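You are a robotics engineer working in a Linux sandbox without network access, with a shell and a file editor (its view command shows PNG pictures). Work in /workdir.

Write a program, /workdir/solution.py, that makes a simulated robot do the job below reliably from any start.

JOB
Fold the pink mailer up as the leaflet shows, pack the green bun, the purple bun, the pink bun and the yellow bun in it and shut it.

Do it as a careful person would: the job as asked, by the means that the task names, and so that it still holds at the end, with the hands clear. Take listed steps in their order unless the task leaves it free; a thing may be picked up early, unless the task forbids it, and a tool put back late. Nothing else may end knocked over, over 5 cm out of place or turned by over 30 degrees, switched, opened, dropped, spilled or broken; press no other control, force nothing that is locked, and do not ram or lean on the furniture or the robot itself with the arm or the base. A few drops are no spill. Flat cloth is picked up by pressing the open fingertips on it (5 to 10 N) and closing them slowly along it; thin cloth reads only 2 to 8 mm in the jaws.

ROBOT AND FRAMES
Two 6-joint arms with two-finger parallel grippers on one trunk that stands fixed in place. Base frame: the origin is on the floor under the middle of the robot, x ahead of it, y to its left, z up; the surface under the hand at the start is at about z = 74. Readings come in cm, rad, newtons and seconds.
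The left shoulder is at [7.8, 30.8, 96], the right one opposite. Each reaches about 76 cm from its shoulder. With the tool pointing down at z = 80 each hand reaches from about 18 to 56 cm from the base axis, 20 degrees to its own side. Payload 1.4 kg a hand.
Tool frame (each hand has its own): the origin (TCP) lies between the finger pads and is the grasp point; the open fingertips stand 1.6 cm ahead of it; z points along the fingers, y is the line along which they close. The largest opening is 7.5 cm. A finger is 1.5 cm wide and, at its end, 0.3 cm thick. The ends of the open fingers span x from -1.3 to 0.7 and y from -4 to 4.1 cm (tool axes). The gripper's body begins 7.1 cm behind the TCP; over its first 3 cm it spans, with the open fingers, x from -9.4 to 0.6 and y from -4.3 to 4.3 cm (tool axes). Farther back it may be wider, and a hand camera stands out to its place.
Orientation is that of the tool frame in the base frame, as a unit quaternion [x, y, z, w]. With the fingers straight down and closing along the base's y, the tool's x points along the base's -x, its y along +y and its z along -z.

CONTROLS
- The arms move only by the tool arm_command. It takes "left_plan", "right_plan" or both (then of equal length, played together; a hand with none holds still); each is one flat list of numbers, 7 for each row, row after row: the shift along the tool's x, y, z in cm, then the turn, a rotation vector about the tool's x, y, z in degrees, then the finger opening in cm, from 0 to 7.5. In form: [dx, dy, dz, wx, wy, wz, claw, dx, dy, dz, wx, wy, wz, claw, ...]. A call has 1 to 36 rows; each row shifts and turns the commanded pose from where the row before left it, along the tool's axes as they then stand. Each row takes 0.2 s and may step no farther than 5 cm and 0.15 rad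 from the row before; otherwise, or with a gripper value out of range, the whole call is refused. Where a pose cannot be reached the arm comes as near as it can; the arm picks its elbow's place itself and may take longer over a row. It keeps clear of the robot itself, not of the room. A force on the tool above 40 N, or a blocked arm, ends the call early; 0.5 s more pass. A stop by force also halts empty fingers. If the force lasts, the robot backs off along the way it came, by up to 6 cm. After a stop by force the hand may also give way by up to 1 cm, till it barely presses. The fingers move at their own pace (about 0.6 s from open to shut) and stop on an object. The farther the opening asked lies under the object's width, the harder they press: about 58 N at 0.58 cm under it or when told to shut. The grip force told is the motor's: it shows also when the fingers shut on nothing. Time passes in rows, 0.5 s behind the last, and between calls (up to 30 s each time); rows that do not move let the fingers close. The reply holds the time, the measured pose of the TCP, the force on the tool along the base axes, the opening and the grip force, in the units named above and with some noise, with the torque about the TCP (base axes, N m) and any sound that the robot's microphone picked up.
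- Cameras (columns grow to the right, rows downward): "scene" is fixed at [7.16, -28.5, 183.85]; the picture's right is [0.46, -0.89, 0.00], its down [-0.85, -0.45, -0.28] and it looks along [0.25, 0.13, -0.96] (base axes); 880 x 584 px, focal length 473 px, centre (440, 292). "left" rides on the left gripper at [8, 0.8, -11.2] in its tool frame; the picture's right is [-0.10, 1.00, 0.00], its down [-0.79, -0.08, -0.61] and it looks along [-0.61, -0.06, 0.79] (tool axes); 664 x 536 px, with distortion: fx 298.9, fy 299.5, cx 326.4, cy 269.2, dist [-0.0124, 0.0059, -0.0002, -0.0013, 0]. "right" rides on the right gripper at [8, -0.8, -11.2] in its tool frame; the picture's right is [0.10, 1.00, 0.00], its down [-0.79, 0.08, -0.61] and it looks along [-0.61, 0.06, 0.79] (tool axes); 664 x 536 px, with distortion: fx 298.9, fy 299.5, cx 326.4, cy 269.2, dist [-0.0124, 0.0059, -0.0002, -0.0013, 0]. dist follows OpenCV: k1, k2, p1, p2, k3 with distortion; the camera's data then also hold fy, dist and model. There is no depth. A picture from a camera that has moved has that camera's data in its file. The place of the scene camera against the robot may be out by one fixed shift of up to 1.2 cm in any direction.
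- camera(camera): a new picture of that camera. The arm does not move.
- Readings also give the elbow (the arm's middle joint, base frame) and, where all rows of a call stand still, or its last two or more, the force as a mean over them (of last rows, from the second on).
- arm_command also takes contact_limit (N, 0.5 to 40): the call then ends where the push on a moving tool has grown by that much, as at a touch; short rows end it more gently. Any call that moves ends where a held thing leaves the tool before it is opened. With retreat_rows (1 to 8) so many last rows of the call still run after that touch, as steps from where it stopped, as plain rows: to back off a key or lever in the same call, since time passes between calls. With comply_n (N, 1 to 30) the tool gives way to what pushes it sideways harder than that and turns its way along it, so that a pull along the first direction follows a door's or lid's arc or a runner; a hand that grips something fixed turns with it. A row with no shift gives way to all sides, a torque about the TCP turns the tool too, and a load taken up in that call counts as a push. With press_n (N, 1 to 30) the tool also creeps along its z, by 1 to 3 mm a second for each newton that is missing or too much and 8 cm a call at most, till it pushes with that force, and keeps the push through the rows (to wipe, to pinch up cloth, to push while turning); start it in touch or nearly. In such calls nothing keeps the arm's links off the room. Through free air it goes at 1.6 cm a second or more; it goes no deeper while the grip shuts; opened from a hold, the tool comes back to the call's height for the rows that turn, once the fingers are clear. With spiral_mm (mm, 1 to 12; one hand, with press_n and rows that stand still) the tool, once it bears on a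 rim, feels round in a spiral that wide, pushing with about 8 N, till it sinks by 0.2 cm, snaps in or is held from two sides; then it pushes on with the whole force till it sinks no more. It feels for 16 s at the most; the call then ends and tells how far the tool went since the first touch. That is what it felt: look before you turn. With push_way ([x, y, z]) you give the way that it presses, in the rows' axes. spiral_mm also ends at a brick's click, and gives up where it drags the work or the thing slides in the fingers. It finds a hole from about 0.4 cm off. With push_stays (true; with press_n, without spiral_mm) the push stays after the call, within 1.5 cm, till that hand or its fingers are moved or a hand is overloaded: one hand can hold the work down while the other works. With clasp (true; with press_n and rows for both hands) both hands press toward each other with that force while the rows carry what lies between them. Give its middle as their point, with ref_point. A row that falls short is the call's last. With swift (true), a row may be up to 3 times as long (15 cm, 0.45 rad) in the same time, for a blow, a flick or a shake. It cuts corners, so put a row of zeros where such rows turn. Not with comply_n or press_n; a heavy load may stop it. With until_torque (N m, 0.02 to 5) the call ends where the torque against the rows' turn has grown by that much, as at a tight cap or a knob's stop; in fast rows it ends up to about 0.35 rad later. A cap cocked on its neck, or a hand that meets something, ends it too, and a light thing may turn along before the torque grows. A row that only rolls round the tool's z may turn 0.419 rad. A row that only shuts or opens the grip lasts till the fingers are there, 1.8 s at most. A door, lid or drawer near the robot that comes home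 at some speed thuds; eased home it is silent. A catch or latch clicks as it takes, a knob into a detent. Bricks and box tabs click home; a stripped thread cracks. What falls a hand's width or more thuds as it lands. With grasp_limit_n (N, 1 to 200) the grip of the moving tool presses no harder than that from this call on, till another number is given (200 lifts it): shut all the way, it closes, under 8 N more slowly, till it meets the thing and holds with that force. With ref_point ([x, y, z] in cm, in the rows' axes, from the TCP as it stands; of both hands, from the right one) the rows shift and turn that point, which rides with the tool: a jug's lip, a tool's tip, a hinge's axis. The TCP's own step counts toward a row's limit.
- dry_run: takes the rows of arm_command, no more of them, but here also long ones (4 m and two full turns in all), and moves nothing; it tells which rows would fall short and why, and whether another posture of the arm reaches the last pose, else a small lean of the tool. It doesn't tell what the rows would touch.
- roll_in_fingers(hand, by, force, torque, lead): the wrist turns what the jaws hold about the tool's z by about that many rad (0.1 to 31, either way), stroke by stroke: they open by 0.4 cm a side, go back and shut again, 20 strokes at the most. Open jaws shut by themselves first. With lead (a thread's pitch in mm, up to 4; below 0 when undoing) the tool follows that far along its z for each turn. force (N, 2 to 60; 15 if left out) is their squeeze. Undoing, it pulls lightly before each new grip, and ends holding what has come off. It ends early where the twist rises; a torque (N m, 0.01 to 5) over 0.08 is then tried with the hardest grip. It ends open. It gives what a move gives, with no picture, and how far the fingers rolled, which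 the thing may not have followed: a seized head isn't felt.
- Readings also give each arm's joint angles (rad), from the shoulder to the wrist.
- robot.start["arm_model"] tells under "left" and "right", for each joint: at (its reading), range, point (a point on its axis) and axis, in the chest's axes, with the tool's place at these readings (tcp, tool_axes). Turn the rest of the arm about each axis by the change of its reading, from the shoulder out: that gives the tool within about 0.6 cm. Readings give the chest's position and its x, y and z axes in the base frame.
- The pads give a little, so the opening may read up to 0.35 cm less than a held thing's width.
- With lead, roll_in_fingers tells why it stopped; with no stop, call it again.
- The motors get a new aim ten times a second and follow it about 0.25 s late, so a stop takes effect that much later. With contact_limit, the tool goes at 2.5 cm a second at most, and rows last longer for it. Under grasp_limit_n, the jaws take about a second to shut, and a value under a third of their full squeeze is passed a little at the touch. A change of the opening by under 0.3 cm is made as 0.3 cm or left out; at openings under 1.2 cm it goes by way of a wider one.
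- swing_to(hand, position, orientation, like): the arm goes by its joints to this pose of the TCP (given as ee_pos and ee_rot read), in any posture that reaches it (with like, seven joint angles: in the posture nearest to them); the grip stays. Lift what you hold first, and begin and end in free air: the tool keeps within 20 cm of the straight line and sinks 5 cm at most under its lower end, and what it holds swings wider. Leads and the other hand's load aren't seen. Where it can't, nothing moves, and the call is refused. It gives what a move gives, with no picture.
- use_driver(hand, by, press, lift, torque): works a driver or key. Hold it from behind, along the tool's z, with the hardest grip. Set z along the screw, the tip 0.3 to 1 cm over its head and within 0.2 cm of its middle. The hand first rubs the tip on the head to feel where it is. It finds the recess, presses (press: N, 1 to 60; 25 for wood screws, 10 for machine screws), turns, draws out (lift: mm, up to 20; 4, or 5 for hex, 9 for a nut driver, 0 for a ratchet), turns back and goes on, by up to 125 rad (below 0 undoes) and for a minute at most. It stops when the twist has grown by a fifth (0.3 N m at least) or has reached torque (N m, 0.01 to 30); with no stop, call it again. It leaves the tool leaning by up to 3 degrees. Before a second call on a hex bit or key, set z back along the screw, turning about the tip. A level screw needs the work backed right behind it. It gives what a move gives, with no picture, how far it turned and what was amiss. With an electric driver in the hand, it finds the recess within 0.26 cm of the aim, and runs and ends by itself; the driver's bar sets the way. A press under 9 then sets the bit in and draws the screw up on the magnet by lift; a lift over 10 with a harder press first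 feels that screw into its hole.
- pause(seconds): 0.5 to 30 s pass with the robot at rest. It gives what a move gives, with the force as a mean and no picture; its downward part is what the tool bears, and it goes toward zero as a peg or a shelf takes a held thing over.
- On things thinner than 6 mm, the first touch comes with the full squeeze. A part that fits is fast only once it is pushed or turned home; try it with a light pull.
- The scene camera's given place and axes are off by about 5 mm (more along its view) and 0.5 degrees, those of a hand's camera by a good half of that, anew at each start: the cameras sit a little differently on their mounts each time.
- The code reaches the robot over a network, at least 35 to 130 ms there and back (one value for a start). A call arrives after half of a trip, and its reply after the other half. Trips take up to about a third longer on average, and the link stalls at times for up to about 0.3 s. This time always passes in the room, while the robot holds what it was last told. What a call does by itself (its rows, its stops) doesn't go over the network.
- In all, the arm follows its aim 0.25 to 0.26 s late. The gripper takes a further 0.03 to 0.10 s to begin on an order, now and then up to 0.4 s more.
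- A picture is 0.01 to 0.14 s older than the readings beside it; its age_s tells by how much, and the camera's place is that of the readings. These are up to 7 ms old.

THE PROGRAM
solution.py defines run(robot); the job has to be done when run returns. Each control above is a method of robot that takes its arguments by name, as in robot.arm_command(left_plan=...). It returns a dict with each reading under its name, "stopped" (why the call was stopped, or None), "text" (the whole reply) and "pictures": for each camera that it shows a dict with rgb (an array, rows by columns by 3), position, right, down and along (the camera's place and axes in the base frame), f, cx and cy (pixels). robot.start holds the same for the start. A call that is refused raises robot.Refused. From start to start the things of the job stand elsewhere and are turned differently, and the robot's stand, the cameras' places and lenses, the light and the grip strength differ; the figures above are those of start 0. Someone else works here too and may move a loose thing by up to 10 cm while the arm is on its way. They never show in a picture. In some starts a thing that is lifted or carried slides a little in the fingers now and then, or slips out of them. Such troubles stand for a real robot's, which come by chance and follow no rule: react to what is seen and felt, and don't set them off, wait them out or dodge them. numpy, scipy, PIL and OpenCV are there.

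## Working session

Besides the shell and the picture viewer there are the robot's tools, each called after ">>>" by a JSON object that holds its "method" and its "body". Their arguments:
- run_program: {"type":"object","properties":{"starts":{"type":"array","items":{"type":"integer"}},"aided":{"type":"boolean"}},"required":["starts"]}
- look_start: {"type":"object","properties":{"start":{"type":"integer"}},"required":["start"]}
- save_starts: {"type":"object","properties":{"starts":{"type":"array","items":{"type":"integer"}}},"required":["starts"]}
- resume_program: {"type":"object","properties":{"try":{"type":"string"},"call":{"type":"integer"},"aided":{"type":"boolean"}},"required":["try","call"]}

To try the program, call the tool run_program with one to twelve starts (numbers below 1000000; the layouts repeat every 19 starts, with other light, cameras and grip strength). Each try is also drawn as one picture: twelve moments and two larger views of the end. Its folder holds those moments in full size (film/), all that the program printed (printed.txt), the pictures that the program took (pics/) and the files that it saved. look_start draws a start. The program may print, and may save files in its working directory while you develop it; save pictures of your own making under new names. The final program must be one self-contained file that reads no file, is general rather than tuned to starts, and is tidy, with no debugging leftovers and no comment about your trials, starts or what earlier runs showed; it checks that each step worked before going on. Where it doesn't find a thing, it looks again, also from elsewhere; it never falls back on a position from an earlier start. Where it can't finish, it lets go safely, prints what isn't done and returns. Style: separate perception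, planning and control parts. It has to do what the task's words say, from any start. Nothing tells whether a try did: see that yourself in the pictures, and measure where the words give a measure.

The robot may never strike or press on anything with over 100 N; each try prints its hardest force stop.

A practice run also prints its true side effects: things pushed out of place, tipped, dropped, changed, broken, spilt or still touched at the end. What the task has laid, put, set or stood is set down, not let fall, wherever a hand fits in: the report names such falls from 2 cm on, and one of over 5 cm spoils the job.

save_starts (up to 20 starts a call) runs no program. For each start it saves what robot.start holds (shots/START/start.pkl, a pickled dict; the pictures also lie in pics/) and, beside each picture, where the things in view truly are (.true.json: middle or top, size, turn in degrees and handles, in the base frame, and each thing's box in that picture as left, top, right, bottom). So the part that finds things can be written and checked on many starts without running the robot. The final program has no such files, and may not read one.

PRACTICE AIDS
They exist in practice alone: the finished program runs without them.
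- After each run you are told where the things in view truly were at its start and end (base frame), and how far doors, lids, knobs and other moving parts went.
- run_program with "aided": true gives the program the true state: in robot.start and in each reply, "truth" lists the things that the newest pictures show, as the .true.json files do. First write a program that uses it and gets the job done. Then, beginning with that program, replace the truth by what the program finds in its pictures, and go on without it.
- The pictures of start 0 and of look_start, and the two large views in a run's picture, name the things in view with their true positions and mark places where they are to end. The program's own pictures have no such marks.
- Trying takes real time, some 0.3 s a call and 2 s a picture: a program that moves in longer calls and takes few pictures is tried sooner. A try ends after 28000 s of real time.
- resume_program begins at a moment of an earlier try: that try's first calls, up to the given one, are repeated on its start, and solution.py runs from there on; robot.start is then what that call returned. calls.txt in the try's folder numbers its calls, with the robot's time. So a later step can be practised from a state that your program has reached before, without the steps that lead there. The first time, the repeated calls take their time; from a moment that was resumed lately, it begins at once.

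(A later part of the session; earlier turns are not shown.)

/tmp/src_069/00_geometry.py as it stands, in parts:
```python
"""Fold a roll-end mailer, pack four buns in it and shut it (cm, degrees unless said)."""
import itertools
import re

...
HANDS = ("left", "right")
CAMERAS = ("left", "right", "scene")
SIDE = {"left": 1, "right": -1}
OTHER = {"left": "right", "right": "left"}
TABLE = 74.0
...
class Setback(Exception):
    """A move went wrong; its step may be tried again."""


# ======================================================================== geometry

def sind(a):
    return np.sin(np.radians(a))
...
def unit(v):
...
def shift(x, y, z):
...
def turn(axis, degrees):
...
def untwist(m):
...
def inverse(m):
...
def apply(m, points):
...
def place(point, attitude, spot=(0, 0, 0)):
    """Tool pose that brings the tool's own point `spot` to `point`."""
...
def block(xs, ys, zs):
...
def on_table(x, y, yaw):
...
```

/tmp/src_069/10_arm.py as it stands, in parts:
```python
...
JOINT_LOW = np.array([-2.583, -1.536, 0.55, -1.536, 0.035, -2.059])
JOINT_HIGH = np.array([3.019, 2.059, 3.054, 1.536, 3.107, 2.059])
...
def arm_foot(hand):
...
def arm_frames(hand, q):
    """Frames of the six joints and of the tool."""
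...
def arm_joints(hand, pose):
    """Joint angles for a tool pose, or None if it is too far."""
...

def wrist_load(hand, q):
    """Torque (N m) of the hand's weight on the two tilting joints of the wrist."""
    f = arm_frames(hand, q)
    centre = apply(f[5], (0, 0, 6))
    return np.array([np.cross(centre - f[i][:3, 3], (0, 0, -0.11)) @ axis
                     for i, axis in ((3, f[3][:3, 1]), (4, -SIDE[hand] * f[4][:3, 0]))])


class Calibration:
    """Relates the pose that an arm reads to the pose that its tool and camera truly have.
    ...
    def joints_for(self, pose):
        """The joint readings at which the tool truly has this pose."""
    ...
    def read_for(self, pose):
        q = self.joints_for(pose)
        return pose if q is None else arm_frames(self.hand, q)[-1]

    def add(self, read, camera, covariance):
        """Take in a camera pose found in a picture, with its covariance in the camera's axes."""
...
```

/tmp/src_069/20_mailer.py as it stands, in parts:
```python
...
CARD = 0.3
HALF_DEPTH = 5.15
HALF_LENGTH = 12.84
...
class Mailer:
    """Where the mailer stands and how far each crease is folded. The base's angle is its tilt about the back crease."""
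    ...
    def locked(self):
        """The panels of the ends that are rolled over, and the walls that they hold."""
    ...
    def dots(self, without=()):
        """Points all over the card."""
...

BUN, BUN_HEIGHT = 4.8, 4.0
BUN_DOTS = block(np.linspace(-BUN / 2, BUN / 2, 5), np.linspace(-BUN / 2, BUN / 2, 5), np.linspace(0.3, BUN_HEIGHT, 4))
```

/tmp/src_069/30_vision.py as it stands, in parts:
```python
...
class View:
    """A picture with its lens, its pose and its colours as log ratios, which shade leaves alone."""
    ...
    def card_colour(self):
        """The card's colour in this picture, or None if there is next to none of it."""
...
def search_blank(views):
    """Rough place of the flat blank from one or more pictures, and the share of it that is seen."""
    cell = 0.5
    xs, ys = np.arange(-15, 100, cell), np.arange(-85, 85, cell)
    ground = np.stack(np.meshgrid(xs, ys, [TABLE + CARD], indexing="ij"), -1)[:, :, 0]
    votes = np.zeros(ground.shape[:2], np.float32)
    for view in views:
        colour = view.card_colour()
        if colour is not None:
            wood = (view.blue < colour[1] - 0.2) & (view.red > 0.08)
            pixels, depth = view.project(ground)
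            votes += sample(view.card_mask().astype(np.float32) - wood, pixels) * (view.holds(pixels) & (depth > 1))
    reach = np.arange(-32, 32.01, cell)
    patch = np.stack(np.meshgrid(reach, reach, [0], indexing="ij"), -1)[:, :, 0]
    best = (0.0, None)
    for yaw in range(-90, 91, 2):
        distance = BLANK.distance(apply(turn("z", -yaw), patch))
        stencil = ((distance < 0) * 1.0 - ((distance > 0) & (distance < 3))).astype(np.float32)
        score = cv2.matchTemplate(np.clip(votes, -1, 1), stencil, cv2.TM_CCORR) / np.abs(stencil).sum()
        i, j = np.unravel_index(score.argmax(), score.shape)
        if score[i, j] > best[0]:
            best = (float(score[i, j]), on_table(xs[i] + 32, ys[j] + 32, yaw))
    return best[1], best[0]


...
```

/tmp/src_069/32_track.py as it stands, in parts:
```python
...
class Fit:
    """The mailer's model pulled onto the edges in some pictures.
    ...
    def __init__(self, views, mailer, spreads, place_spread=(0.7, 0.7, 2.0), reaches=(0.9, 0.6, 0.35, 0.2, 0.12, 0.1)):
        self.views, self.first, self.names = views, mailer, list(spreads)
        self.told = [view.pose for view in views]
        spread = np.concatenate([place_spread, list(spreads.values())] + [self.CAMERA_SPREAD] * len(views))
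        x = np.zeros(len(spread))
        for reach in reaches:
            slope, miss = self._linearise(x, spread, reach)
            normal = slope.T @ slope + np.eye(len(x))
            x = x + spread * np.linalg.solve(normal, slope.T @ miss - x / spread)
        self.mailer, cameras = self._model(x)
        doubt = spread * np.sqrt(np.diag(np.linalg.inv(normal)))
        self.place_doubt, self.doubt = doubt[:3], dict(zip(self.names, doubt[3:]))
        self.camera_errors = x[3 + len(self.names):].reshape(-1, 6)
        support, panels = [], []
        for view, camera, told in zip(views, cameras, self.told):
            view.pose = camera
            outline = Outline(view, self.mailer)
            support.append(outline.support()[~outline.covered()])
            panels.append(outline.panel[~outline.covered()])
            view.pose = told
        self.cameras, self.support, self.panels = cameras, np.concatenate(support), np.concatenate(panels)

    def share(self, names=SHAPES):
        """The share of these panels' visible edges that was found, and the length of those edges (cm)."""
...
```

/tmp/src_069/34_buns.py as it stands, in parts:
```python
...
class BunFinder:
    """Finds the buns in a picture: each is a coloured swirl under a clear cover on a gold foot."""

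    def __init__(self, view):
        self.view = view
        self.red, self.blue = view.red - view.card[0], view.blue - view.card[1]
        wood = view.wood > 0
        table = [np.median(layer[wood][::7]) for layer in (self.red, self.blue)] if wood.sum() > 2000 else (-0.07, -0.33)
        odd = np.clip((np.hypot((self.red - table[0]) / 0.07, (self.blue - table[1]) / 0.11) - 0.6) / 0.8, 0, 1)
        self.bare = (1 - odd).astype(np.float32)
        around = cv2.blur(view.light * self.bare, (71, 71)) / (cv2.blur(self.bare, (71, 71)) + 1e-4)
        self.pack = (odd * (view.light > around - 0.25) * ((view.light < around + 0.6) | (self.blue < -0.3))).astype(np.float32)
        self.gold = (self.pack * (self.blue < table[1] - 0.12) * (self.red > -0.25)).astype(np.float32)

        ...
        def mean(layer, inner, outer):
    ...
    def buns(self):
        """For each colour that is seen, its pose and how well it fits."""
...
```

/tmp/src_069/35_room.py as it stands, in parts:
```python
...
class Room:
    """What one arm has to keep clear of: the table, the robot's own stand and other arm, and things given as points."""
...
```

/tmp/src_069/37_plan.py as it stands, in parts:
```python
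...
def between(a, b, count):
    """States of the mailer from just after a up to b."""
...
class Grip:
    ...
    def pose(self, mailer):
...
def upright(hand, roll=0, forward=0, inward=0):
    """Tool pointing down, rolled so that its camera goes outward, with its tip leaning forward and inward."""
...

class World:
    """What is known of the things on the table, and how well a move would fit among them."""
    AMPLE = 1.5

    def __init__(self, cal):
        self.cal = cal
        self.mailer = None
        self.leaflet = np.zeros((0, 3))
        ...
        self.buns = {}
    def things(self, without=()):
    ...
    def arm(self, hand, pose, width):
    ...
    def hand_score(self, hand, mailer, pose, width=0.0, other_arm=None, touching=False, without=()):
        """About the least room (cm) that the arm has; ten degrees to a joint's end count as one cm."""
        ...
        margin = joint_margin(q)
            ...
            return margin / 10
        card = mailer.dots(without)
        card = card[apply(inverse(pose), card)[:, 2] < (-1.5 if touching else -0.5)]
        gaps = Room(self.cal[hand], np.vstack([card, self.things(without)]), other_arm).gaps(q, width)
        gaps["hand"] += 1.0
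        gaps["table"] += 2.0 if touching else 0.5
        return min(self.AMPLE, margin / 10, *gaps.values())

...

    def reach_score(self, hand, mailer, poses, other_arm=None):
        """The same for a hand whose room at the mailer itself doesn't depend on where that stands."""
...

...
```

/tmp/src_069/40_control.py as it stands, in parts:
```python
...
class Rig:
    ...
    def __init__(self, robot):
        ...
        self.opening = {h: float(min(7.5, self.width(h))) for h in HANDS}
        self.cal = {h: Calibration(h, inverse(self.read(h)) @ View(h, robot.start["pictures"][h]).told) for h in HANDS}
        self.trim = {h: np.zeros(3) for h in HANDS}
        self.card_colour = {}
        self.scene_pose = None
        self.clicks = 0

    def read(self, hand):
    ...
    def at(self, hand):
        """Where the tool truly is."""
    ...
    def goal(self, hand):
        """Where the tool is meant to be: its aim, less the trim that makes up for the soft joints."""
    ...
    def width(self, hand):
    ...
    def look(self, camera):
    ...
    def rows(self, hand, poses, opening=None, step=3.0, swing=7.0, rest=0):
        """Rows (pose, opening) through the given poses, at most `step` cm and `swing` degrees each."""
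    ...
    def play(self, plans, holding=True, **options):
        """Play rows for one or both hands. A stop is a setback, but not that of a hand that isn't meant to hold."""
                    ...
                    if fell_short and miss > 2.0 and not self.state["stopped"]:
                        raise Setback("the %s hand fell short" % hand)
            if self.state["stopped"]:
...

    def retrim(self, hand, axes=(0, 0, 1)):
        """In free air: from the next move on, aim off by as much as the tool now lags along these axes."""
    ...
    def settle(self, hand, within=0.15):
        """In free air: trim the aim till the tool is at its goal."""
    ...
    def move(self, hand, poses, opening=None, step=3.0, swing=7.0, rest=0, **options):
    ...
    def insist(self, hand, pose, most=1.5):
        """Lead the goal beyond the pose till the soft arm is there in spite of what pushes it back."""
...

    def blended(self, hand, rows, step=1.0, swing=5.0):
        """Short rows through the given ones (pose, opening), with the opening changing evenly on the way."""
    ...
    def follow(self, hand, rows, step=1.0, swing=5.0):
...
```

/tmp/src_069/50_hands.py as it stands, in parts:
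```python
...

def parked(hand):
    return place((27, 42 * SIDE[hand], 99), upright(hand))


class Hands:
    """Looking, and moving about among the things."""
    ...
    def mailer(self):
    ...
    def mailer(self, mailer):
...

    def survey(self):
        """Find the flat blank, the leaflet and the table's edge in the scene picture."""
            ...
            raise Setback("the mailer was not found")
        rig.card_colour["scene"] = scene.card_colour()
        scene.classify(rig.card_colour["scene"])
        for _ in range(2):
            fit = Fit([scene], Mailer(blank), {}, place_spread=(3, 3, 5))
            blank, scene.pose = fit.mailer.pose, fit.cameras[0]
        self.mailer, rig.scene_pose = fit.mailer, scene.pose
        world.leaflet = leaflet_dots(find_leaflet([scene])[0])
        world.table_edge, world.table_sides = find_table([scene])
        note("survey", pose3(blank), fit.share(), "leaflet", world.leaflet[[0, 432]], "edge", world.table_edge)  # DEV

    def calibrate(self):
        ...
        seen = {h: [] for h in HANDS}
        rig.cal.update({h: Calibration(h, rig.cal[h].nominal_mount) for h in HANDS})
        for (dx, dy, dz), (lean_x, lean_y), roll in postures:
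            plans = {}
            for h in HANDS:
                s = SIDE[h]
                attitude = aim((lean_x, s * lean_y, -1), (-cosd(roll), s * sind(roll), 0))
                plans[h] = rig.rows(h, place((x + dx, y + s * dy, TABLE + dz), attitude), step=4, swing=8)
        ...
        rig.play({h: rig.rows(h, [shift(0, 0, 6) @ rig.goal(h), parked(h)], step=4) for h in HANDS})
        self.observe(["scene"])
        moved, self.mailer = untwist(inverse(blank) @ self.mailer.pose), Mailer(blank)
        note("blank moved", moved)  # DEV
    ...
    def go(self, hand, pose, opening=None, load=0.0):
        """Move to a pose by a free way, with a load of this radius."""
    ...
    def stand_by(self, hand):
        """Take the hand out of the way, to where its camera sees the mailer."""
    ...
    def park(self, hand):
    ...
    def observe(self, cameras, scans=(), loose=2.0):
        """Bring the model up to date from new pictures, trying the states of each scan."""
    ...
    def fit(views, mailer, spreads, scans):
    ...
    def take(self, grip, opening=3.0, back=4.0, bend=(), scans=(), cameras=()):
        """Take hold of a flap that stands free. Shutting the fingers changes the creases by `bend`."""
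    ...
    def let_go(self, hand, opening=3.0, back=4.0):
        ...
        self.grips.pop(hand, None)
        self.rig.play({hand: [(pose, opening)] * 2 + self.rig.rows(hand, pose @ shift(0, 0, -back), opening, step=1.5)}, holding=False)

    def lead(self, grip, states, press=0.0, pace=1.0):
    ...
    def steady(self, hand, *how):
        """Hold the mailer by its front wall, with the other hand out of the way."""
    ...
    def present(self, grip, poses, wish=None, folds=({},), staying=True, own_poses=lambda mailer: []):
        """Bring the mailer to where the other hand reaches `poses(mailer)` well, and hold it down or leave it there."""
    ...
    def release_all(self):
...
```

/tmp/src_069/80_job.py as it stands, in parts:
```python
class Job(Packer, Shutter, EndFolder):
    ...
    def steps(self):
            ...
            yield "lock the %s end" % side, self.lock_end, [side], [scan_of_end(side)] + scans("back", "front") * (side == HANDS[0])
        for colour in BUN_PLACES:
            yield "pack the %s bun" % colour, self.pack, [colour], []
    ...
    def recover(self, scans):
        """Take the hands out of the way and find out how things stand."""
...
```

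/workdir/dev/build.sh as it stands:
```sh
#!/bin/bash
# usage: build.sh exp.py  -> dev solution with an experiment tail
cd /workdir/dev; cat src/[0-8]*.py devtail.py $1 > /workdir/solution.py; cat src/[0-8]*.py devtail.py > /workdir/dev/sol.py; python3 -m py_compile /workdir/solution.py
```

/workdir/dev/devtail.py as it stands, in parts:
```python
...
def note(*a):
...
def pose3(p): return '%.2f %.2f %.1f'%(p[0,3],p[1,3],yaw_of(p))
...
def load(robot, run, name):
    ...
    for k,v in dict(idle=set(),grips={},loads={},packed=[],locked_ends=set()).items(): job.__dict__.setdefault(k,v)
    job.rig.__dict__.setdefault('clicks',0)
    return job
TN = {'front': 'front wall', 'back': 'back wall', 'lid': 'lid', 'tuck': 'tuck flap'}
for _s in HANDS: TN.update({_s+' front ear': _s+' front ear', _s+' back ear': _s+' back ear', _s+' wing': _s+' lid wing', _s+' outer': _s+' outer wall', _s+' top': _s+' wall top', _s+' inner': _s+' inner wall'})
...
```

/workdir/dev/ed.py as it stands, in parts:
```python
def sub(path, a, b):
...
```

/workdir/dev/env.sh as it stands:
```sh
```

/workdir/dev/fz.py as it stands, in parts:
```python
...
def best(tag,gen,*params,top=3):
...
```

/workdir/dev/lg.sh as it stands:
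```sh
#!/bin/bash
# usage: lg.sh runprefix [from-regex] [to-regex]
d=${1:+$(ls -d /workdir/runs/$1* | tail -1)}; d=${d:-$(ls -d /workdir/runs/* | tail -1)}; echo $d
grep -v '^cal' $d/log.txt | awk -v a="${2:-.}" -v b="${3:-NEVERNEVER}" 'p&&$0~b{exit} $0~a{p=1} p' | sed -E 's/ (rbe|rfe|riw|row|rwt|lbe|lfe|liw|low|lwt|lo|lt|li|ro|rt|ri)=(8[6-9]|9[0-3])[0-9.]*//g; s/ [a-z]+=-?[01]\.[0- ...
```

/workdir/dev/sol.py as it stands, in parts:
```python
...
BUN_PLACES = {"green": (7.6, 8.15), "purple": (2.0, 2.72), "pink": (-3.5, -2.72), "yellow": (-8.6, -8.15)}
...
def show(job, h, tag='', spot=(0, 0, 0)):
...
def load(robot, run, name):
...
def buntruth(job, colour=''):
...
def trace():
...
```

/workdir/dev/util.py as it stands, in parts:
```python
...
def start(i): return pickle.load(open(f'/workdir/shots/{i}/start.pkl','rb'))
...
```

```bash
cd /workdir/dev; . ./env.sh; cat > /tmp/e.py <<'E'
from ed import *
sub('10_arm.py','''def wrist_load(hand, q):''','''def within_limits(hand, pose):
    """The pose, turned as far as it takes to keep the joints off their ends."""
    low, high, tried = np.where(np.arange(6) == 2, 0, JOINT_LOW + 0.02), JOINT_HIGH - 0.02, pose
    for _ in range(5):
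        q = arm_joints(hand, tried)
        if q is None or ((low <= q) & (q <= high)).all():
            return tried
        nearest = arm_frames(hand, np.clip(q, low, high))[-1]
        tried = shift(*(pose - nearest)[:3, 3]) @ nearest
    return nearest


def wrist_load(hand, q):''')
sub('10_arm.py','''        return pose if q is None else arm_frames(self.hand, q)[-1]''','''        return pose if q is None else within_limits(self.hand, arm_frames(self.hand, q)[-1])''')
sub('40_control.py','''        self.cal = {h: Calibration(h, inverse(self.read(h)) @ View(h, robot.start["pictures"][h]).told) for h in HANDS}
        self.trim = {h: np.zeros(3) for h in HANDS}
        self.card_colour = {}
        self.scene_pose = None
        self.clicks = 0
''','''        self.mounts = {h: inverse(self.read(h)) @ View(h, robot.start["pictures"][h]).told for h in HANDS}
        self.cal, self.clicks = {}, 0
        self.start_afresh()

    def start_afresh(self):
        """Forget all that was learnt about the arms and the cameras."""
        self.cal.update({h: Calibration(h, self.mounts[h]) for h in HANDS})
        self.trim = {h: np.zeros(3) for h in HANDS}
        self.card_colour, self.scene_pose = {}, None
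''')
between('50_hands.py','''    def survey(self):''','''        rig.card_colour["scene"] =''','''    def unblock_scene(self, points):
        """Put each arm where it hides the fewest of these points from the scene camera."""
        eye = self.rig.robot.start["pictures"]["scene"]["position"]
        for hand in HANDS:
            self.go(hand, self.world.least_hiding(hand, eye, points), 7.5)
            self.idle.add(hand)

    def find_blank(self, cameras):
        views = [self.rig.look(camera) for camera in cameras]
        blank = search_blank(views)
        if blank is None:
            raise Setback("the mailer was not found")
        self.mailer = Mailer(blank)
        return views

    def survey(self):
        """Find the flat blank, the leaflet and the table's edge in the scene picture."""
        rig, world = self.rig, self.world
        rig.start_afresh()
        self.find_blank(CAMERAS)
        self.unblock_scene(self.mailer.dots())
        scene, = self.find_blank(["scene"])
''')
sub('50_hands.py','''            fit = Fit([scene], Mailer(blank), {}, place_spread=(3, 3, 5))
            blank, scene.pose = fit.mailer.pose, fit.cameras[0]
        self.mailer, rig.scene_pose = fit.mailer, scene.pose
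''','''            fit = Fit([scene], self.mailer, {}, place_spread=(3, 3, 5))
            self.mailer, scene.pose = fit.mailer, fit.cameras[0]
        if fit.share()[0] < 0.5:
            raise Setback("the flat mailer was not made out")
        rig.scene_pose = scene.pose
''')
sub('50_hands.py','note("survey", pose3(blank),','note("survey", pose3(self.mailer.pose),')
sub('50_hands.py','''        rig.cal.update({h: Calibration(h, rig.cal[h].nominal_mount) for h in HANDS})
''','''        for h in HANDS:
            self.park(h)
''')
sub('50_hands.py','''        self.observe(["scene"])
        moved''','''        self.unblock_scene(self.mailer.dots())
        self.observe(["scene"])
        moved''')
sub('50_hands.py','''        self.rig.play({hand: [(pose, opening)] * 2 + self.rig.rows(hand, pose @ shift(0, 0, -back), opening, step=1.5)}, holding=False)
''','''        with contextlib.suppress(FellShort):
            self.rig.play({hand: [(pose, opening)] * 2 + self.rig.rows(hand, pose @ shift(0, 0, -back), opening, step=1.5)}, holding=False)
''')
sub('00_geometry.py','import itertools\n','import contextlib\nimport itertools\n')
sub('00_geometry.py','''    """A move went wrong; its step may be tried again."""
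''','''    """A move went wrong; its step may be tried again."""


class FellShort(Setback):
    """An arm could not take a pose."""
''')
sub('40_control.py','raise Setback("the %s hand fell short" % hand)','raise FellShort("the %s hand fell short" % hand)')
sub('30_vision.py','''"""Rough place of the flat blank from one or more pictures, and the share of it that is seen."""''','''"""Rough place of the flat blank from one or more pictures, or None."""''')
sub('30_vision.py','    return best[1], best[0]\n','    return best[1]\n')
sub('37_plan.py','''    def reach_score(self''','''    def least_hiding(self, hand, eye, points):
        """A resting pose in which the arm hides few of these points from an eye."""
        ways = (points - eye) / np.linalg.norm(points - eye, axis=1)[:, None]

        def hidden(pose):
            centres, radii = self.arm(hand, pose, 7.5)
            off = ((centres - eye) ** 2).sum(1)[:, None] - ((centres - eye) @ ways.T) ** 2
            return (off < (radii[:, None] + 1) ** 2).any(0).mean()

        poses = [parked(hand)] + [place((x, y * SIDE[hand], 97), upright(hand)) for x, y in ((8, 49), (-2, 46), (24, 6))]
        return poses[int(np.argmin([hidden(pose) + 0.05 * i for i, pose in enumerate(poses)]))]

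    def reach_score(self''')
sub('50_hands.py','''def parked(hand):
    return place((27, 42 * SIDE[hand], 99), upright(hand))


''','')
sub('37_plan.py','''class World:''','''def parked(hand):
    return place((27, 42 * SIDE[hand], 98), upright(hand))


class World:''')
sub('devtail.py','''    job.rig.__dict__.setdefault('clicks',0)''','''    job.rig.__dict__.setdefault('clicks',0)
    job.world.__dict__.setdefault('packed',{})
    job.world.buns={c:(b if isinstance(b,Bun) else Bun(b)) for c,b in job.world.buns.items()}''')
E
python3 /tmp/e.py; grep -n 'buns\b\|BUN_DOTS\|packed' src/*.py | grep -v '^src/\(70\|38\|34\)'; grep -n "insist\|place_doubt\|\.doubt\|camera_errors" src/*.py
```

```text
src/00_geometry.py:1:"""Fold a roll-end mailer, pack four buns in it and shut it (cm, degrees unless said)."""
src/20_mailer.py:138:BUN_DOTS = block(np.linspace(-BUN / 2, BUN / 2, 5), np.linspace(-BUN / 2, BUN / 2, 5), np.linspace(0.3, BUN_HEIGHT, 4))
src/37_plan.py:76:        self.buns = {}
src/37_plan.py:79:        return np.vstack([self.leaflet] + [apply(pose, BUN_DOTS) for name, pose in self.buns.items() if name not in without])
src/32_track.py:169:        self.place_doubt, self.doubt = doubt[:3], dict(zip(self.names, doubt[3:]))
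src/32_track.py:170:        self.camera_errors = x[3 + len(self.names):].reshape(-1, 6)
src/40_control.py:129:    def insist(self, hand, pose, most=1.5):
```

```bash
cd /workdir/dev; . ./env.sh; cat > /tmp/e.py <<'E'
from ed import *
between('20_mailer.py','BUN, BUN_HEIGHT = 4.8, 4.0',None,'''BUN, BUN_HEIGHT = 4.8, 4.0
BUN_ORDER = ("green", "purple", "pink", "yellow")


class Bun:
    """A bun in its pack: the level frame under its middle, and how far it has toppled about that frame's y."""
    DOTS = block(np.linspace(-BUN / 2, BUN / 2, 5), np.linspace(-BUN / 2, BUN / 2, 5), np.linspace(0, BUN_HEIGHT, 4))

    def __init__(self, pose, toppled=0):
        self.pose, self.toppled = pose, toppled
        self.length, self.height = (BUN_HEIGHT, BUN) if toppled == 90 else (BUN, BUN_HEIGHT)

    def moved(self, change):
        return Bun(change @ self.pose, self.toppled)

    def frame(self, tilt=0):
        """The pack's own frame, in the middle of its foot. With a tilt, the pack stands on an edge."""
        edge = np.sign(tilt) * self.length / 2
        middle = self.pose @ place((edge, 0, 0), turn("y", tilt), (edge, 0, -self.height / 2))
        return middle @ turn("y", self.toppled) @ shift(0, 0, -BUN_HEIGHT / 2)

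    def dots(self):
        return apply(self.frame(), self.DOTS)


''')
sub('37_plan.py','''        self.buns = {}
''','''        self.buns, self.packed = {}, {}
''')
sub('37_plan.py','[apply(pose, BUN_DOTS) for name, pose in self.buns.items() if name not in without]','[bun.dots() for name, bun in self.buns.items() if name not in without]')
sub('37_plan.py','''        card = mailer.dots(without)
        card = card[apply(inverse(pose), card)[:, 2] < (-1.5 if touching else -0.5)]
        gaps = Room(self.cal[hand], np.vstack([card, self.things(without)]), other_arm).gaps(q, width)
''','''        card = mailer.dots(without)
        card = card[apply(inverse(pose), card)[:, 2] < (-1.5 if touching else -0.5)]
        packed = [bun.moved(mailer.pose).dots() for bun in self.packed.values()]
        gaps = Room(self.cal[hand], np.vstack([card, self.things(without), *packed]), other_arm).gaps(q, width)
''')
sub('37_plan.py','''    """What is known of the things on the table, and how well a move would fit among them."""''','''    """What is known of the things on the table, and how well a move would fit among them. Packed buns are in the mailer's frame."""''')
sub('32_track.py','''        doubt = spread * np.sqrt(np.diag(np.linalg.inv(normal)))
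        self.place_doubt, self.doubt = doubt[:3], dict(zip(self.names, doubt[3:]))
        self.camera_errors = x[3 + len(self.names):].reshape(-1, 6)
''','')
between('40_control.py','    def insist(self','    def blended(self','')
sub('80_job.py','for colour in BUN_PLACES:','for colour in BUN_ORDER:')
E
python3 /tmp/e.py
cat > src/38_planbuns.py <<'E'
# ======================================================================== planning: the buns

BERTHS, BUN_ROW, BUN_TILT = (8.15, 2.72, -2.72, -8.15), 1.3, 17.0
PACK_LEANS, TABLE_LEANS = (0, 10, 20, 30), (0, 10, 20, -10, 30, -20, 40, -30, 48, 54, 58)


def hand_for(pose):
    return "left" if pose[1, 3] > 0 else "right"


def in_tray(mailer, bun):
    return bool(mailer.locked()) and (np.abs(apply(inverse(mailer.pose), bun.pose[:3, 3])[:2]) < (HALF_DEPTH, HALF_LENGTH)).all()


def in_the_way(bun):
    """Is a bun where the mailer and the hands will be while it is folded?"""
    return abs(bun.pose[1, 3]) < 41 and bun.pose[0, 3] < 62


def bun_grip(hand, lean, heading=0, tilt=0):
    """The tool in a bun's level frame: from above, and leaning back toward its camera. A flat reach holds with the very tips."""
    attitude = turn("z", heading) @ turn("x", tilt) @ upright(hand, 0, lean)
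    return place((0, 0, 2.75 if abs(lean) > 30 else 3.0), attitude, (-0.3, 0, 0.5 + max(lean - 40, 0) / 25))


class Pick:
    """A way to take a bun. Fingers that come a little askew or tilted square it up as they shut."""
    FLOP = 22.0

    def __init__(self, world, colour, lean, heading, skew, tilt, righting):
        self.colour, self.lean, bun = colour, lean, world.buns[colour]
        self.hand, self.in_tray = hand_for(bun.pose), in_tray(world.mailer, bun)
        self.opening = 6.0 if self.in_tray else 7.5
        self.grip = bun_grip(self.hand, lean, heading + skew, tilt)
        back = turn("z", heading + skew) @ shift(-0.36 * max(lean - 25, 0), 0, 0)
        self.look = back @ bun_grip(self.hand, min(lean, 25), 0, tilt) @ shift(0, 0, -7)
        held = inverse(bun.frame()) @ bun.pose @ bun_grip(self.hand, lean, heading)
        self.toppled = bun.toppled - 90 * righting
        self.leave = Bun(np.eye(4), self.toppled).frame(self.FLOP * righting) @ held
        self.score = self.room(world, bun.pose @ self.grip)

    def room(self, world, pose):
        """Room for the hand at this pose and on its way there."""
        poses = (pose, pose @ shift(0, 0, -7))
        return min(1.0, *(world.hand_score(self.hand, world.mailer, p, self.opening, without=[self.colour]) for p in poses))


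def best_pick(world, colour, leans, headings=(0, 90, -90, 180), righting=False):
    best, tilts = None, (0, BUN_TILT, -BUN_TILT) if in_tray(world.mailer, world.buns[colour]) else (0,)
    for skew, tilt, lean, heading in itertools.product((0, 12, -12, 24, -24), tilts, leans, headings):
        cost = 0.004 * abs(lean) + 0.0002 * abs(heading) + 0.015 * abs(skew) + 0.01 * abs(tilt)
        if best is None or 1.0 - cost > best.score:
            pick = Pick(world, colour, lean, heading, skew, tilt, righting)
            pick.score -= cost
            best = pick if best is None or pick.score > best.score else best
    return best


def tidying_pick(world, colour):
    """The best way to move a bun aside; if it lies toppled, one that turns it back by a quarter on the way."""
    if world.buns[colour].toppled:
        for leans, heading in (((-20, -28, -12), 0), ((48, 42, 54), 180)):
            pick = best_pick(world, colour, leans, [heading], righting=True)
            if pick.score > 0.1:
                return pick
    return best_pick(world, colour, TABLE_LEANS)


def within_reach(world, hand, pose):
    """The pose, drawn toward the shoulder if the elbow would be all but straight."""
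    inward = unit((arm_foot(hand)[:3, 3] - pose[:3, 3]) * (1, 1, 0))
    for by in np.arange(0, 2.1, 0.25):
        q = world.cal[hand].joints_for(shift(*by * inward) @ pose)
        if q is not None and q[2] > JOINT_LOW[2] + 0.08:
            break
    return shift(*by * inward) @ pose


def best_siding(world, pick, near):
    """A free place for a bun at the hand's side of the table, close to the tool's present pose."""
    others = [bun.pose[:2, 3] for bun in world.buns.values()] + [(0, 0)]
    card, best = cKDTree(world.mailer.dots()[:, :2]), (-99.0, None)
    for x, y, yaw in itertools.product((32, 38, 44, 50), (45, 49), range(-180, 180, 45)):
        spot = on_table(x, SIDE[pick.hand] * y, yaw)
        free = min(np.linalg.norm(others - spot[:2, 3], axis=1).min() - 9, card.query(spot[:2, 3])[0] - 5,
                   x - world.table_edge - 4, world.table_sides[pick.hand] - y - 4, 1.0)
        way = untwist(inverse(near) @ spot @ pick.leave)
        cost = 0.005 * np.linalg.norm(way[:3]) + 0.001 * np.linalg.norm(way[3:]) + 0.03 * (49 - y) + 0.05 * bool(yaw % 90)
        if free - cost > best[0]:
            best = max(best, (min(free, pick.room(world, spot @ pick.leave)) - cost, spot), key=lambda found: found[0])
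    note("siding", pick.colour, "%.2f" % best[0], pose3(best[1]))  # DEV
    return Bun(best[1], pick.toppled)


def free_berths(world):
    taken = [min(BERTHS, key=lambda y: abs(y - bun.pose[1, 3])) for bun in world.packed.values()]
    return [y for y in BERTHS if y not in taken]


def sits_well(world, bun):
    """Does a bun stand upright at a free berth in the tray, clear of where the tuck goes in?"""
    (front, low, _), (_, high, _) = (f(bun.moved(inverse(world.mailer.pose)).dots(), axis=0) for f in (np.min, np.max))
    return in_tray(world.mailer, bun) and not bun.toppled and front > -4.0 and any(y - 3.4 < low and high < y + 3.4 for y in free_berths(world))


def best_berth(world, hand, following):
    """Where a bun enters the tray and where it is to stand, leaving room at the hand's own end for so many that follow."""
    free = free_berths(world)[::SIDE[hand]]
    berth, low, high = free[min(following, len(free) - 1)], -8.8, 8.8
    for bun in world.packed.values():
        if bun.pose[1, 3] < berth:
            low = max(low, bun.dots()[:, 1].max() + BUN / 2 + 0.45)
        else:
            high = min(high, bun.dots()[:, 1].min() - BUN / 2 - 0.45)
    return np.clip((SIDE[hand] * BERTHS[0], berth), low, high) if low < high else np.full(2, (low + high) / 2)


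def over_berth(hand, mailer, lean, y, up=0.0, ahead=0.0):
    """The tool with a bun that stands on its front edge, so that the wrist keeps off the lid. The camera is toward the hand's own end."""
    bun = Bun(mailer.pose @ shift(BUN_ROW - ahead, y, CARD + up))
    return bun.frame(-BUN_TILT) @ bun_grip(hand, lean, -90 * SIDE[hand])


def packing_poses(hand, mailer, lean, enter, berth):
    """The tool with a bun: low beside the tray, up and over its end wall, down in it, and at the berth."""
    s = SIDE[hand]
    stops = ((21 * s, 1.5, 1.0), (17 * s, 2.0, 1.0), (17 * s, 7.2, 1.0), (enter, 7.2, 1.0), (enter, 0.8, 0.0), (berth, 0.0, 0.0))
    return [over_berth(hand, mailer, lean, *stop) for stop in stops]


def tray_lookout(hand, mailer):
    """From here the hand's camera sees all of the tray's floor."""
    return over_berth(hand, mailer, 0, 5 * SIDE[hand], 11.0, 0.0)


def lookouts():
    """Hands and their poses for looking over all of the table."""
    for (x, y), hand in itertools.product(((40, 36), (52, 22), (30, 22), (50, 44), (28, 50), (42, 6)), HANDS):
        yield hand, place((x, y * SIDE[hand], TABLE + 27), upright(hand, 0, 40 if x > 35 else 25))


E
cat > src/70_pack.py <<'E'
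class Packer(Hands):
    """Moves the buns."""
    SOFT_GRIP = 3.0

    def __init__(self, robot):
        super().__init__(robot)
        self.loads = {}

    def missing_buns(self):
        known = (*self.world.buns, *self.world.packed, *(pick.colour for pick in self.loads.values()))
        return [colour for colour in BUN_ORDER if colour not in known]

    def note_bun(self, colour, bun):
        world = self.world
        note("found", colour, pose3(bun.pose), bun.toppled, "in box", pose3(inverse(self.mailer.pose) @ bun.pose), sits_well(world, bun))  # DEV
        if sits_well(world, bun):
            world.packed[colour] = bun.moved(inverse(self.mailer.pose))
        else:
            world.buns[colour] = bun

    def spot_buns(self, camera):
        if self.missing_buns():
            for colour, bun in BunFinder(self.rig.look(camera), self.world).on_table(self.missing_buns()).items():
                self.note_bun(colour, bun)

    def look_into_tray(self, hand):
        self.go(hand, tray_lookout(hand, self.mailer), 7.5)
        view = self.observe([hand]).views[0]
        for colour, bun in BunFinder(view, self.world).in_tray(self.missing_buns()).items():
            self.note_bun(colour, bun)
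        self.stand_by(hand)

    def find_buns(self):
        """Look for the buns whose places aren't known: with the cameras as they stand, in the tray, then from all over the table."""
        for camera in CAMERAS[::-1]:
            self.spot_buns(camera)
        for hand in HANDS:
            if self.missing_buns() and self.mailer.locked() and self.world.hand_score(hand, self.mailer, tray_lookout(hand, self.mailer), 7.5) > 0:
                self.look_into_tray(hand)
        for hand, pose in lookouts():
            if self.missing_buns() and self.world.hand_score(hand, self.mailer, pose, 3.0) > 0.5:
                self.go(hand, pose)
                self.spot_buns(hand)
                self.spot_buns("scene")
                self.stand_by(hand)
        if self.missing_buns():
            raise Setback("the %s bun was not found" % self.missing_buns()[0])

    def sight_bun(self, hand, colour, within):
        """Correct a bun's place from the hand's camera, by so many cm at most."""
        guess = self.world.buns.pop(colour)
        bun = BunFinder(self.rig.look(hand), self.world).near(guess, colour)
        if bun is None or np.linalg.norm((bun.pose - guess.pose)[:3, 3]) > within:
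            raise Setback("the %s bun is not where it was" % colour)
        self.world.buns[colour] = bun

    def pick_bun(self, pick):
        rig, buns, hand, colour = self.rig, self.world.buns, pick.hand, pick.colour
        note("pick", colour, pick.score, pick.lean, buns[colour].toppled, pick.toppled, pick.in_tray)  # DEV
        self.go(hand, buns[colour].pose @ pick.look, 7.5)
        self.sight_bun(hand, colour, 4.5)
        pose = within_reach(self.world, hand, buns[colour].pose @ pick.grip)
        rig.move(hand, shift(0, 0, 0.4) @ pose @ shift(0, 0, -3.5), pick.opening, step=2.5)
        rig.retrim(hand, (1, 1, 1))
        self.sight_bun(hand, colour, 1.0)
        rig.move(hand, pose, step=1.5)
        rig.settle(hand, 0.2)
        self.sight_bun(hand, colour, 1.0)
        rig.move(hand, pose, 0.0, rest=8, grasp_limit_n=self.SOFT_GRIP)
        show(self, hand, "bun w %.2f f %.1f" % (rig.width(hand), rig.state[hand + "_grasp_force"]))  # DEV
        buntruth(self, colour)  # DEV
        del buns[colour]
        self.loads[hand] = pick
        rig.move(hand, shift(0, 0, 7.5 if pick.in_tray else 2.5) @ pose @ shift(0, 0, -max(pick.lean - 30, 0) / 25), step=1.0, rest=2)
        self.check_load(hand)

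    def holds_bun(self, hand):
        return hand in self.loads and 3.6 < self.rig.width(hand) < 6.3

    def check_load(self, hand):
        if not self.holds_bun(hand):
            raise Setback("the %s bun is not in the hand" % self.loads.pop(hand).colour)

    def set_bun_down(self, hand, pose, spare):
        """Lower the held bun till the tool is at this pose, open the fingers by so much and draw back."""
        rig = self.rig
        rig.move(hand, shift(0, 0, 0.6) @ pose, step=1.5)
        rig.settle(hand)
        rig.move(hand, shift(0, 0, -0.2) @ pose, step=0.4)
        show(self, hand, "set w %.2f" % rig.width(hand))  # DEV
        self.check_load(hand)
        rig.move(hand, rig.goal(hand), rig.width(hand) + spare, rest=3, holding=False)
        del self.loads[hand]
        rig.move(hand, pose @ shift(0, 0, -7), step=1.5, holding=False)

    def put_aside(self, hand):
        """Set the held bun down at the side of the table."""
        self.check_load(hand)
        pick = self.loads[hand]
        bun = best_siding(self.world, pick, self.rig.at(hand))
        self.go(hand, shift(0, 0, 2.5) @ bun.pose @ pick.leave, load=3.4)
        self.set_bun_down(hand, bun.pose @ pick.leave, 2.5)
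        self.world.buns[pick.colour] = bun
        self.rig.look(hand)  # DEV
        buntruth(self, pick.colour)  # DEV

    def handy(self, colour):
        """Can this bun be packed from where and as it is?"""
        bun = self.world.buns[colour]
        return not bun.toppled and not in_tray(self.mailer, bun) and best_pick(self.world, colour, PACK_LEANS).score > 0.4

    def tidy(self, picks):
        """Move aside the bun that is the easiest to take."""
        pick = max(picks, key=lambda pick: pick.score)
        self.pick_bun(pick)
        self.put_aside(pick.hand)
        self.park(pick.hand)

    def clear_table(self):
        """Set aside the buns that are in the way of the folding, or can't be packed from where they are."""
        self.find_buns()
        for _ in range(len(BUN_ORDER) + 2):
            waiting = [colour for colour, bun in self.world.buns.items() if in_the_way(bun) or not self.handy(colour)]
            if waiting:
                self.tidy([tidying_pick(self.world, colour) for colour in waiting])

    def centre_tray(self):
        """Bring the tray to where each bun that is left can be put in."""
        def poses(hand):
            count = sum(hand_for(bun.pose) == hand for bun in self.world.buns.values())
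            berths = best_berth(self.world, hand, count - 1) if count else None
            return lambda m: [] if berths is None else [packing_poses(hand, m, 10, *berths)[i] for i in (0, 3, 5)]

        holder = next(iter(self.grips), OTHER[hand_for(self.mailer.pose)])
        self.present(self.steady(holder), poses(OTHER[holder]), (33, 0, 0), staying=False, own_poses=poses(holder))

    def pack(self, colour):
        rig, world = self.rig, self.world
        self.find_buns()
        for _ in range(3):
            if colour in world.buns and not self.handy(colour):
                self.release_all()
                self.tidy([tidying_pick(world, colour)])
        if colour in world.packed:
            return
        pick = best_pick(world, colour, PACK_LEANS)
        hand = pick.hand
        berths = best_berth(world, hand, sum(hand_for(bun.pose) == hand for bun in world.buns.values()) - 1)
        if self.grips or world.reach_score(hand, self.mailer, packing_poses(hand, self.mailer, pick.lean, *berths)) < 0.3:
            self.centre_tray()
        self.pick_bun(pick)
        if rig.width(hand) > BUN + 0.35:
            raise Setback("the %s bun sits askew in the hand" % colour)
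        beside, *over, low, there = packing_poses(hand, self.mailer, pick.lean, *berths)
        self.go(hand, beside, load=3.4)
        rig.retrim(hand, (1, 1, 1))
        self.check_load(hand)
        rig.move(hand, [*over, low], step=1.5)
        self.set_bun_down(hand, there, 0.9)
        self.look_into_tray(hand)
        buntruth(self, colour)  # DEV
        if colour not in world.packed:
            raise Setback("the %s bun does not sit well in the mailer" % colour)


E
cat > /tmp/e.py <<'E'
from ed import *
sub('34_buns.py','def __init__(self, view):','def __init__(self, view, world):')
open('src/34_buns.py','a').write('''    def on_table(self, colours):
        return {c: Bun(p) for c, (p, s) in self.buns().items() if c in colours}

    def near(self, guess, colour):
        if guess.toppled: return guess
        pose, score = self.fit(guess.pose, 3.0)
        note("sight", colour, pose3(pose), score)
        return Bun(pose) if score > 0.4 else None

''')
E
python3 /tmp/e.py; grep -h 'checkpoint lock_right' /workdir/runs/069_start*/log.txt | cut -c1-80; grep -l 'checkpoint lock_right' /workdir/runs/069_start*/log.txt; cat x_full.py
```

```text
== checkpoint lock_right_end call 323 t 527.10 (34.9 3.5 3) bw=89.2 fw=89.1 lfe=
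== checkpoint lock_right_end call 348 t 539.30 (37.5 2.0 0) bw=89.1 fw=88.9 lfe=
== checkpoint lock_right_end call 351 t 538.00 (39.2 2.2 -1) bw=89.1 fw=89.1 lfe
== checkpoint lock_right_end call 364 t 576.30 (34.2 9.6 9) bw=89.3 fw=89.4 lfe=
/workdir/runs/069_start2/log.txt
/workdir/runs/069_start3/log.txt
/workdir/runs/069_start4/log.txt
/workdir/runs/069_start8/log.txt
@guarded
def run(robot):
    Job(Spy(robot)).run()
```

```bash
cd /workdir/dev; . ./env.sh; cat > x_data.py <<'E'
def which(robot):
    return {527:'069_start2',539:'069_start3',538:'069_start4',576:'069_start8'}[int(robot.start['t'])]
SHOTS=[]
def shot(job,cam,tag):
    v=job.rig.look(cam); spy=job.rig.robot
    SHOTS.append(dict(tag=tag,name=cam,pose=v.pose,lens=v.lens,dist=v.dist,png=cv2.imencode('.png',v.rgb)[1],card=job.rig.card_colour[cam],mailer=(job.mailer.pose,job.mailer.angles),
        buns={c:(b.pose,b.toppled) for c,b in job.world.buns.items()},packed={c:(b.pose,b.toppled) for c,b in job.world.packed.items()},
        truth={n:t for n,t in spy.truth.items() if n.endswith(' bun') or n=='pink mailer'}))
    pickle.dump(SHOTS,open('shots.pkl','wb'))
def around(job,hand,colour,tag):
    b=job.world.buns[colour]
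    for heading,lean in ((0,0),(90,20),(180,25),(-90,0)):
        p=b.pose@Pick(job.world,colour,lean,heading,0,0,False).look
        if job.world.hand_score(hand,job.mailer,p,7.5)>0.3:
            job.go(hand,p,7.5); shot(job,hand,tag)
    job.stand_by(hand); shot(job,'scene',tag); shot(job,hand,tag)
    p=[p for h,p in lookouts() if h==hand][0]
    job.go(hand,p); shot(job,hand,tag); job.park(hand)
def topple(job,colour):
    w=job.world; b=w.buns[colour]
    picks=[best_pick(w,colour,(48,),[0],righting=-1),best_pick(w,colour,(-20,),[180],righting=-1)]
    job.tidy(picks)
def tray_shots(job,tag):
    for h in HANDS:
        job.go(h,tray_lookout(h,job.mailer),7.5); job.observe([h]); shot(job,h,tag); job.stand_by(h)
    shot(job,'scene',tag); buntruth(job)
def put(job,colour,y,yaw,x=0,drop=0):
    w=job.world; rig=job.rig; b=w.buns[colour]
    pick=best_pick(w,colour,(0,10)); hand=pick.hand; job.pick_bun(pick)
    beside,*over,low,there=packing_poses(hand,job.mailer,pick.lean,y,y)
    job.go(hand,beside,load=3.4); rig.retrim(hand,(1,1,1)); rig.move(hand,over,step=1.5)
    there=shift(*there[:3,3])@shift(x,0,drop)@turn('z',yaw)@shift(*-there[:3,3])@there
    job.set_bun_down(hand,there,0.9)
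    w.packed[colour]=Bun(shift(BUN_ROW+x,y,CARD)@turn('z',yaw),b.toppled)
    job.stand_by(hand)
@guarded
def run(robot):
    name=which(robot); job=load(robot,name,'lock_right_end'); w=job.world
    a,b,c,d={'069_start2':('green','purple','pink','yellow'),'069_start3':('pink','yellow','green','purple'),'069_start4':('yellow','green','purple','pink'),'069_start8':('purple','pink','yellow','green')}[name]
    job.centre_tray()
    def safe(f,*args):
        try: f(*args)
        except Setback:
            trace(); job.recover([]); 
            for h in HANDS: shot(job,h,'slip')
            shot(job,'scene','slip'); buntruth(job)
            for colour in job.missing_buns():
                t=job.rig.robot.truth[colour+' bun']; m=job.rig.robot.truth['pink mailer']
                p=job.mailer.pose@inverse(on_table(*m['centre'][:2],(m['yaw']+180)%180-90))@on_table(*t['centre'][:2],t['yaw'])
                (w.packed if in_tray(job.mailer,Bun(p)) else w.buns)[colour]=Bun(inverse(job.mailer.pose)@p if in_tray(job.mailer,Bun(p)) else p)
    hand=hand_for(w.buns[a].pose)
    safe(topple,job,a); safe(around,job,hand,a,'side '+a)
    safe(topple,job,a); safe(around,job,hand,a,'top '+a)
    safe(lambda:job.tidy([tidying_pick(w,a)])); safe(around,job,hand,a,'side '+a)
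    safe(lambda:job.tidy([tidying_pick(w,a)])); safe(around,job,hand,a,'up '+a)
    for colour in (a,b,c,d):
        if not job.handy(colour): safe(lambda:job.tidy([tidying_pick(w,colour)]))
    safe(topple,job,d); safe(around,job,hand_for(w.buns[d].pose),d,'side '+d)
    for colour,args in ((a,(2.72,0)),(b,(-3.5,15,-0.5,4.0)),(c,(8.15,0)),(d,(-8.6,0,0,1.0))):
        safe(put,job,colour,*args); safe(tray_shots,job,'tray '+colour)
E
./build.sh x_data.py
```

```text
(no output)
```

>>> {"method": "resume_program", "body": {"try": "069_start2", "call": 323, "aided": true}}

```text
start 2: the program ran to its end; ended at 545 s after 14 calls; force stops 0; side effects: none; picture: runs/070_start2/film.png
truly, at the start (base frame, cm): pink mailer middle [31.2, -12.6, 74.1], turned -102.0 degrees; green bun middle [57.6, 16.4, 76.0], turned 72.0 degrees; pink mailer inside top [31.6, -12.7, 74.3], turned -102.0 degrees; purple bun middle [42.4, 16.6, 76.0], turned -47.0 degrees; pink bun middle [39.6, -37.9, 76.0], turned 109.0 degrees; yellow bun middle [44.9, -57.9, 76.0], turned -37.0 degrees; pink mailer right outer wall middle [27.8, -28.3, 74.1], turned to -0.0 degrees (shut 90.0, open 0.0); pink mailer right wall top middle [27.1, -31.7, 74.1], turned to -0.0 degrees (shut 90.0, open 0.0); pink mailer right back ear middle [36.0, -28.8, 74.1], turned to 0.0 degrees (shut 90.0, open 0.0); pink mailer right inner wall middle [26.4, -35.0, 74.1], turned to -0.0 degrees (shut 90.0, open 0.0); pink mailer right front ear middle [20.1, -25.3, 74.1], turned to -0.0 degrees (shut 90.0, open 0.0); pink mailer right lid wing middle [44.3, -29.8, 74.1], turned to 0.0 degrees (shut 90.0, open 0.0); pink mailer back wall middle [39.3, -14.4, 74.1], turned to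 -0.0 degrees (shut 90.0, open 0.0); pink mailer front wall middle [23.1, -10.9, 74.1], turned to 0.0 degrees (shut 90.0, open 0.0); pink mailer lid middle [47.3, -16.1, 74.1], turned to -0.0 degrees (shut 90.0, open 0.0); pink mailer left inner wall middle [36.0, 9.7, 74.1], turned to -0.0 degrees (shut 90.0, open 0.0)
truly, at the end (base frame, cm): pink mailer middle [31.7, -0.4, 74.1], turned -90.0 degrees; green bun middle [30.2, 47.0, 76.0], turned 129.0 degrees; pink mailer inside top [32.1, -0.4, 74.3], turned -90.0 degrees; purple bun middle [42.5, 44.6, 76.0], turned 0.0 degrees; pink bun middle [35.9, -40.0, 76.0], turned 111.0 degrees; yellow bun middle [44.9, -57.9, 76.0], turned -37.0 degrees; pink mailer right lid wing middle [37.1, -14.4, 85.4], turned to 0.0 degrees (shut 90.0, open 0.0); pink mailer left lid wing middle [36.9, 13.6, 85.4], turned to 1.3 degrees (shut 90.0, open 0.0); pink mailer right wall top middle [31.7, -13.0, 80.4], turned to 93.8 degrees (shut 90.0, open 0.0); pink mailer left wall top middle [31.6, 12.1, 80.5], turned to 88.8 degrees (shut 90.0, open 0.0); pink mailer tuck flap middle [37.3, -0.4, 93.2], turned to -0.0 degrees (shut 90.0, open 0.0); pink mailer left outer wall middle [31.6, 12.4, 77.3], turned to 89.6 degrees (shut 90.0, open 0.0); pink mailer left inner wall middle [31.6, 11.7, 77.4], turned to 90.6 degrees (shut 90.0, open 0.0); pink mailer right outer wall middle [31.7, -13.3, 77.3], turned to 89.6 degrees (shut 90.0, open 0.0); pink mailer lid middle [37.0, -0.4, 85.4], turned to -1.2 degrees (shut 90.0, open 0.0); pink mailer front wall middle [26.5, -0.5, 77.3], turned to 89.6 degrees (shut 90.0, open 0.0)
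truly, parts that move: pink mailer right outer wall turns from 90 (shut) to 0 (open) degrees: -0 at the start, -0 to 90.4 on the way, 89.6 at the end; pink mailer right wall top turns from 90 (shut) to 0 (open) degrees: -0 at the start, -0 to 98 on the way, 93.8 at the end; pink mailer right back ear turns from 90 (shut) to 0 (open) degrees: 0 at the start, 0 to 154.3 on the way, 89.4 at the end; pink mailer right inner wall turns from 90 (shut) to 0 (open) degrees: -0 at the start, -0 to 111.1 on the way, 85.5 at the end; pink mailer right front ear turns from 90 (shut) to 0 (open) degrees: -0 at the start, -11.1 to 152.8 on the way, 89.4 at the end; pink mailer right lid wing turns from 90 (shut) to 0 (open) degrees: 0 at the start, 0 to 0 on the way, 0 at the end; pink mailer back wall turns from 90 (shut) to 0 (open) degrees: -0 at the start, -0 to 138.2 on the way, 89.3 at the end; pink mailer front wall turns from 90 (shut) to 0 (open) degrees: 0 at the start, 0 to 139.1 on the way, 89.6 at the end
```

```bash
cd /workdir/dev; . ./env.sh; W=220 ./lg.sh 070 | tail -30
```

```text
    ~~~~~~~~~^^^^^^^^^^^^^^^^^^^^^^^^^^^^^^^^^^^^^^^^^^^^^^^^^^^^^^^^^^^^^^^^^^^^^^^
  File "solution.py", line 1663, in play
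    raise FellShort("the %s hand fell short" % hand)
solmod.FellShort: the left hand fell short

During handling of the above exception, another exception occurred:

Traceback (most recent call last):
  File "solution.py", line 2649, in run
    try: f(robot)
         ~^^^^^^^
  File "solution.py", line 2744, in run
    safe(topple,job,a); safe(around,job,hand,a,'side '+a)
    ~~~~^^^^^^^^^^^^^^
  File "solution.py", line 2736, in safe
    trace(); job.recover([]);
             ~~~~~~~~~~~^^^^
  File "solution.py", line 2563, in recover
    self.stand_by(hand)
    ~~~~~~~~~~~~~^^^^^^
  File "solution.py", line 1831, in stand_by
    self.go(hand, self.world.best_pose(hand, poses, 3.0, self.other_arm(hand))[1], 3.0)
    ~~~~~~~^^^^^^^^^^^^^^^^^^^^^^^^^^^^^^^^^^^^^^^^^^^^^^^^^^^^^^^^^^^^^^^^^^^^^^^^^^^^
  File "solution.py", line 1825, in go
    rig.play({hand: rig.route_rows(hand, way, opening)}, holding=bool(load))
    ~~~~~~~~^^^^^^^^^^^^^^^^^^^^^^^^^^^^^^^^^^^^^^^^^^^^^^^^^^^^^^^^^^^^^^^^
  File "solution.py", line 1663, in play
    raise FellShort("the %s hand fell short" % hand)
solmod.FellShort: the left hand fell short
```

```bash
cd /workdir/dev; . ./env.sh; W=260 ./lg.sh 070 . Traceback| cut -c1-260; python3 mont.py m 3 0.6 $(ls /workdir/runs/070_start2/film/* | tail -3)
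```

```text
/workdir/runs/070_start2
stand [33  0  0] [33.  0.  0.] 1.50
t529 #324 led w 0.23 l p -5.2 9.3 5.3 e -0.02 0.03 0.07 F -0 0 0 | (31.6 -0.4 0) bw=89.3 fw=89.2
t530 #325 led w 0.23 l p -5.2 9.4 5.2 e -0.04 0.06 0.08 F -1 2 3 | (31.7 -0.4 0) bw=89.3 fw=89.6
t534 #330 see lrs 32.80 -0.20 -0.1 moved [-0.14  0.01  0.23] share 0.63/724 f=89 b=89 | (31.7 -0.4 0) riw=85.5
pick green 0.63 48 0 90 False
sight green 31.87 47.70 37.0 0.44
  !! call 333 ["left hand out of reach, approached as far as the arm can: row 3 (row 3: the arm would meet the robot's body; short by 1.6 cm and 0.052 rad)"]
XX FellShort('the left hand fell short') topple:2714 tidy:2396 pick_bun:2344 move:1684 play:1663
t542 #336 see sr 33.04 -0.31 -0.4 moved [ 0.24 -0.1  -0.27] share 0.64/471 f=89 b=89 lw=4 | (31.7 -0.4 0) fw=89.6
  !! call 337 ["left hand out of reach, approached as far as the arm can: row 4 (row 4: the arm would meet the robot's body; short by 0.5 cm and 0.035 rad)"]
```

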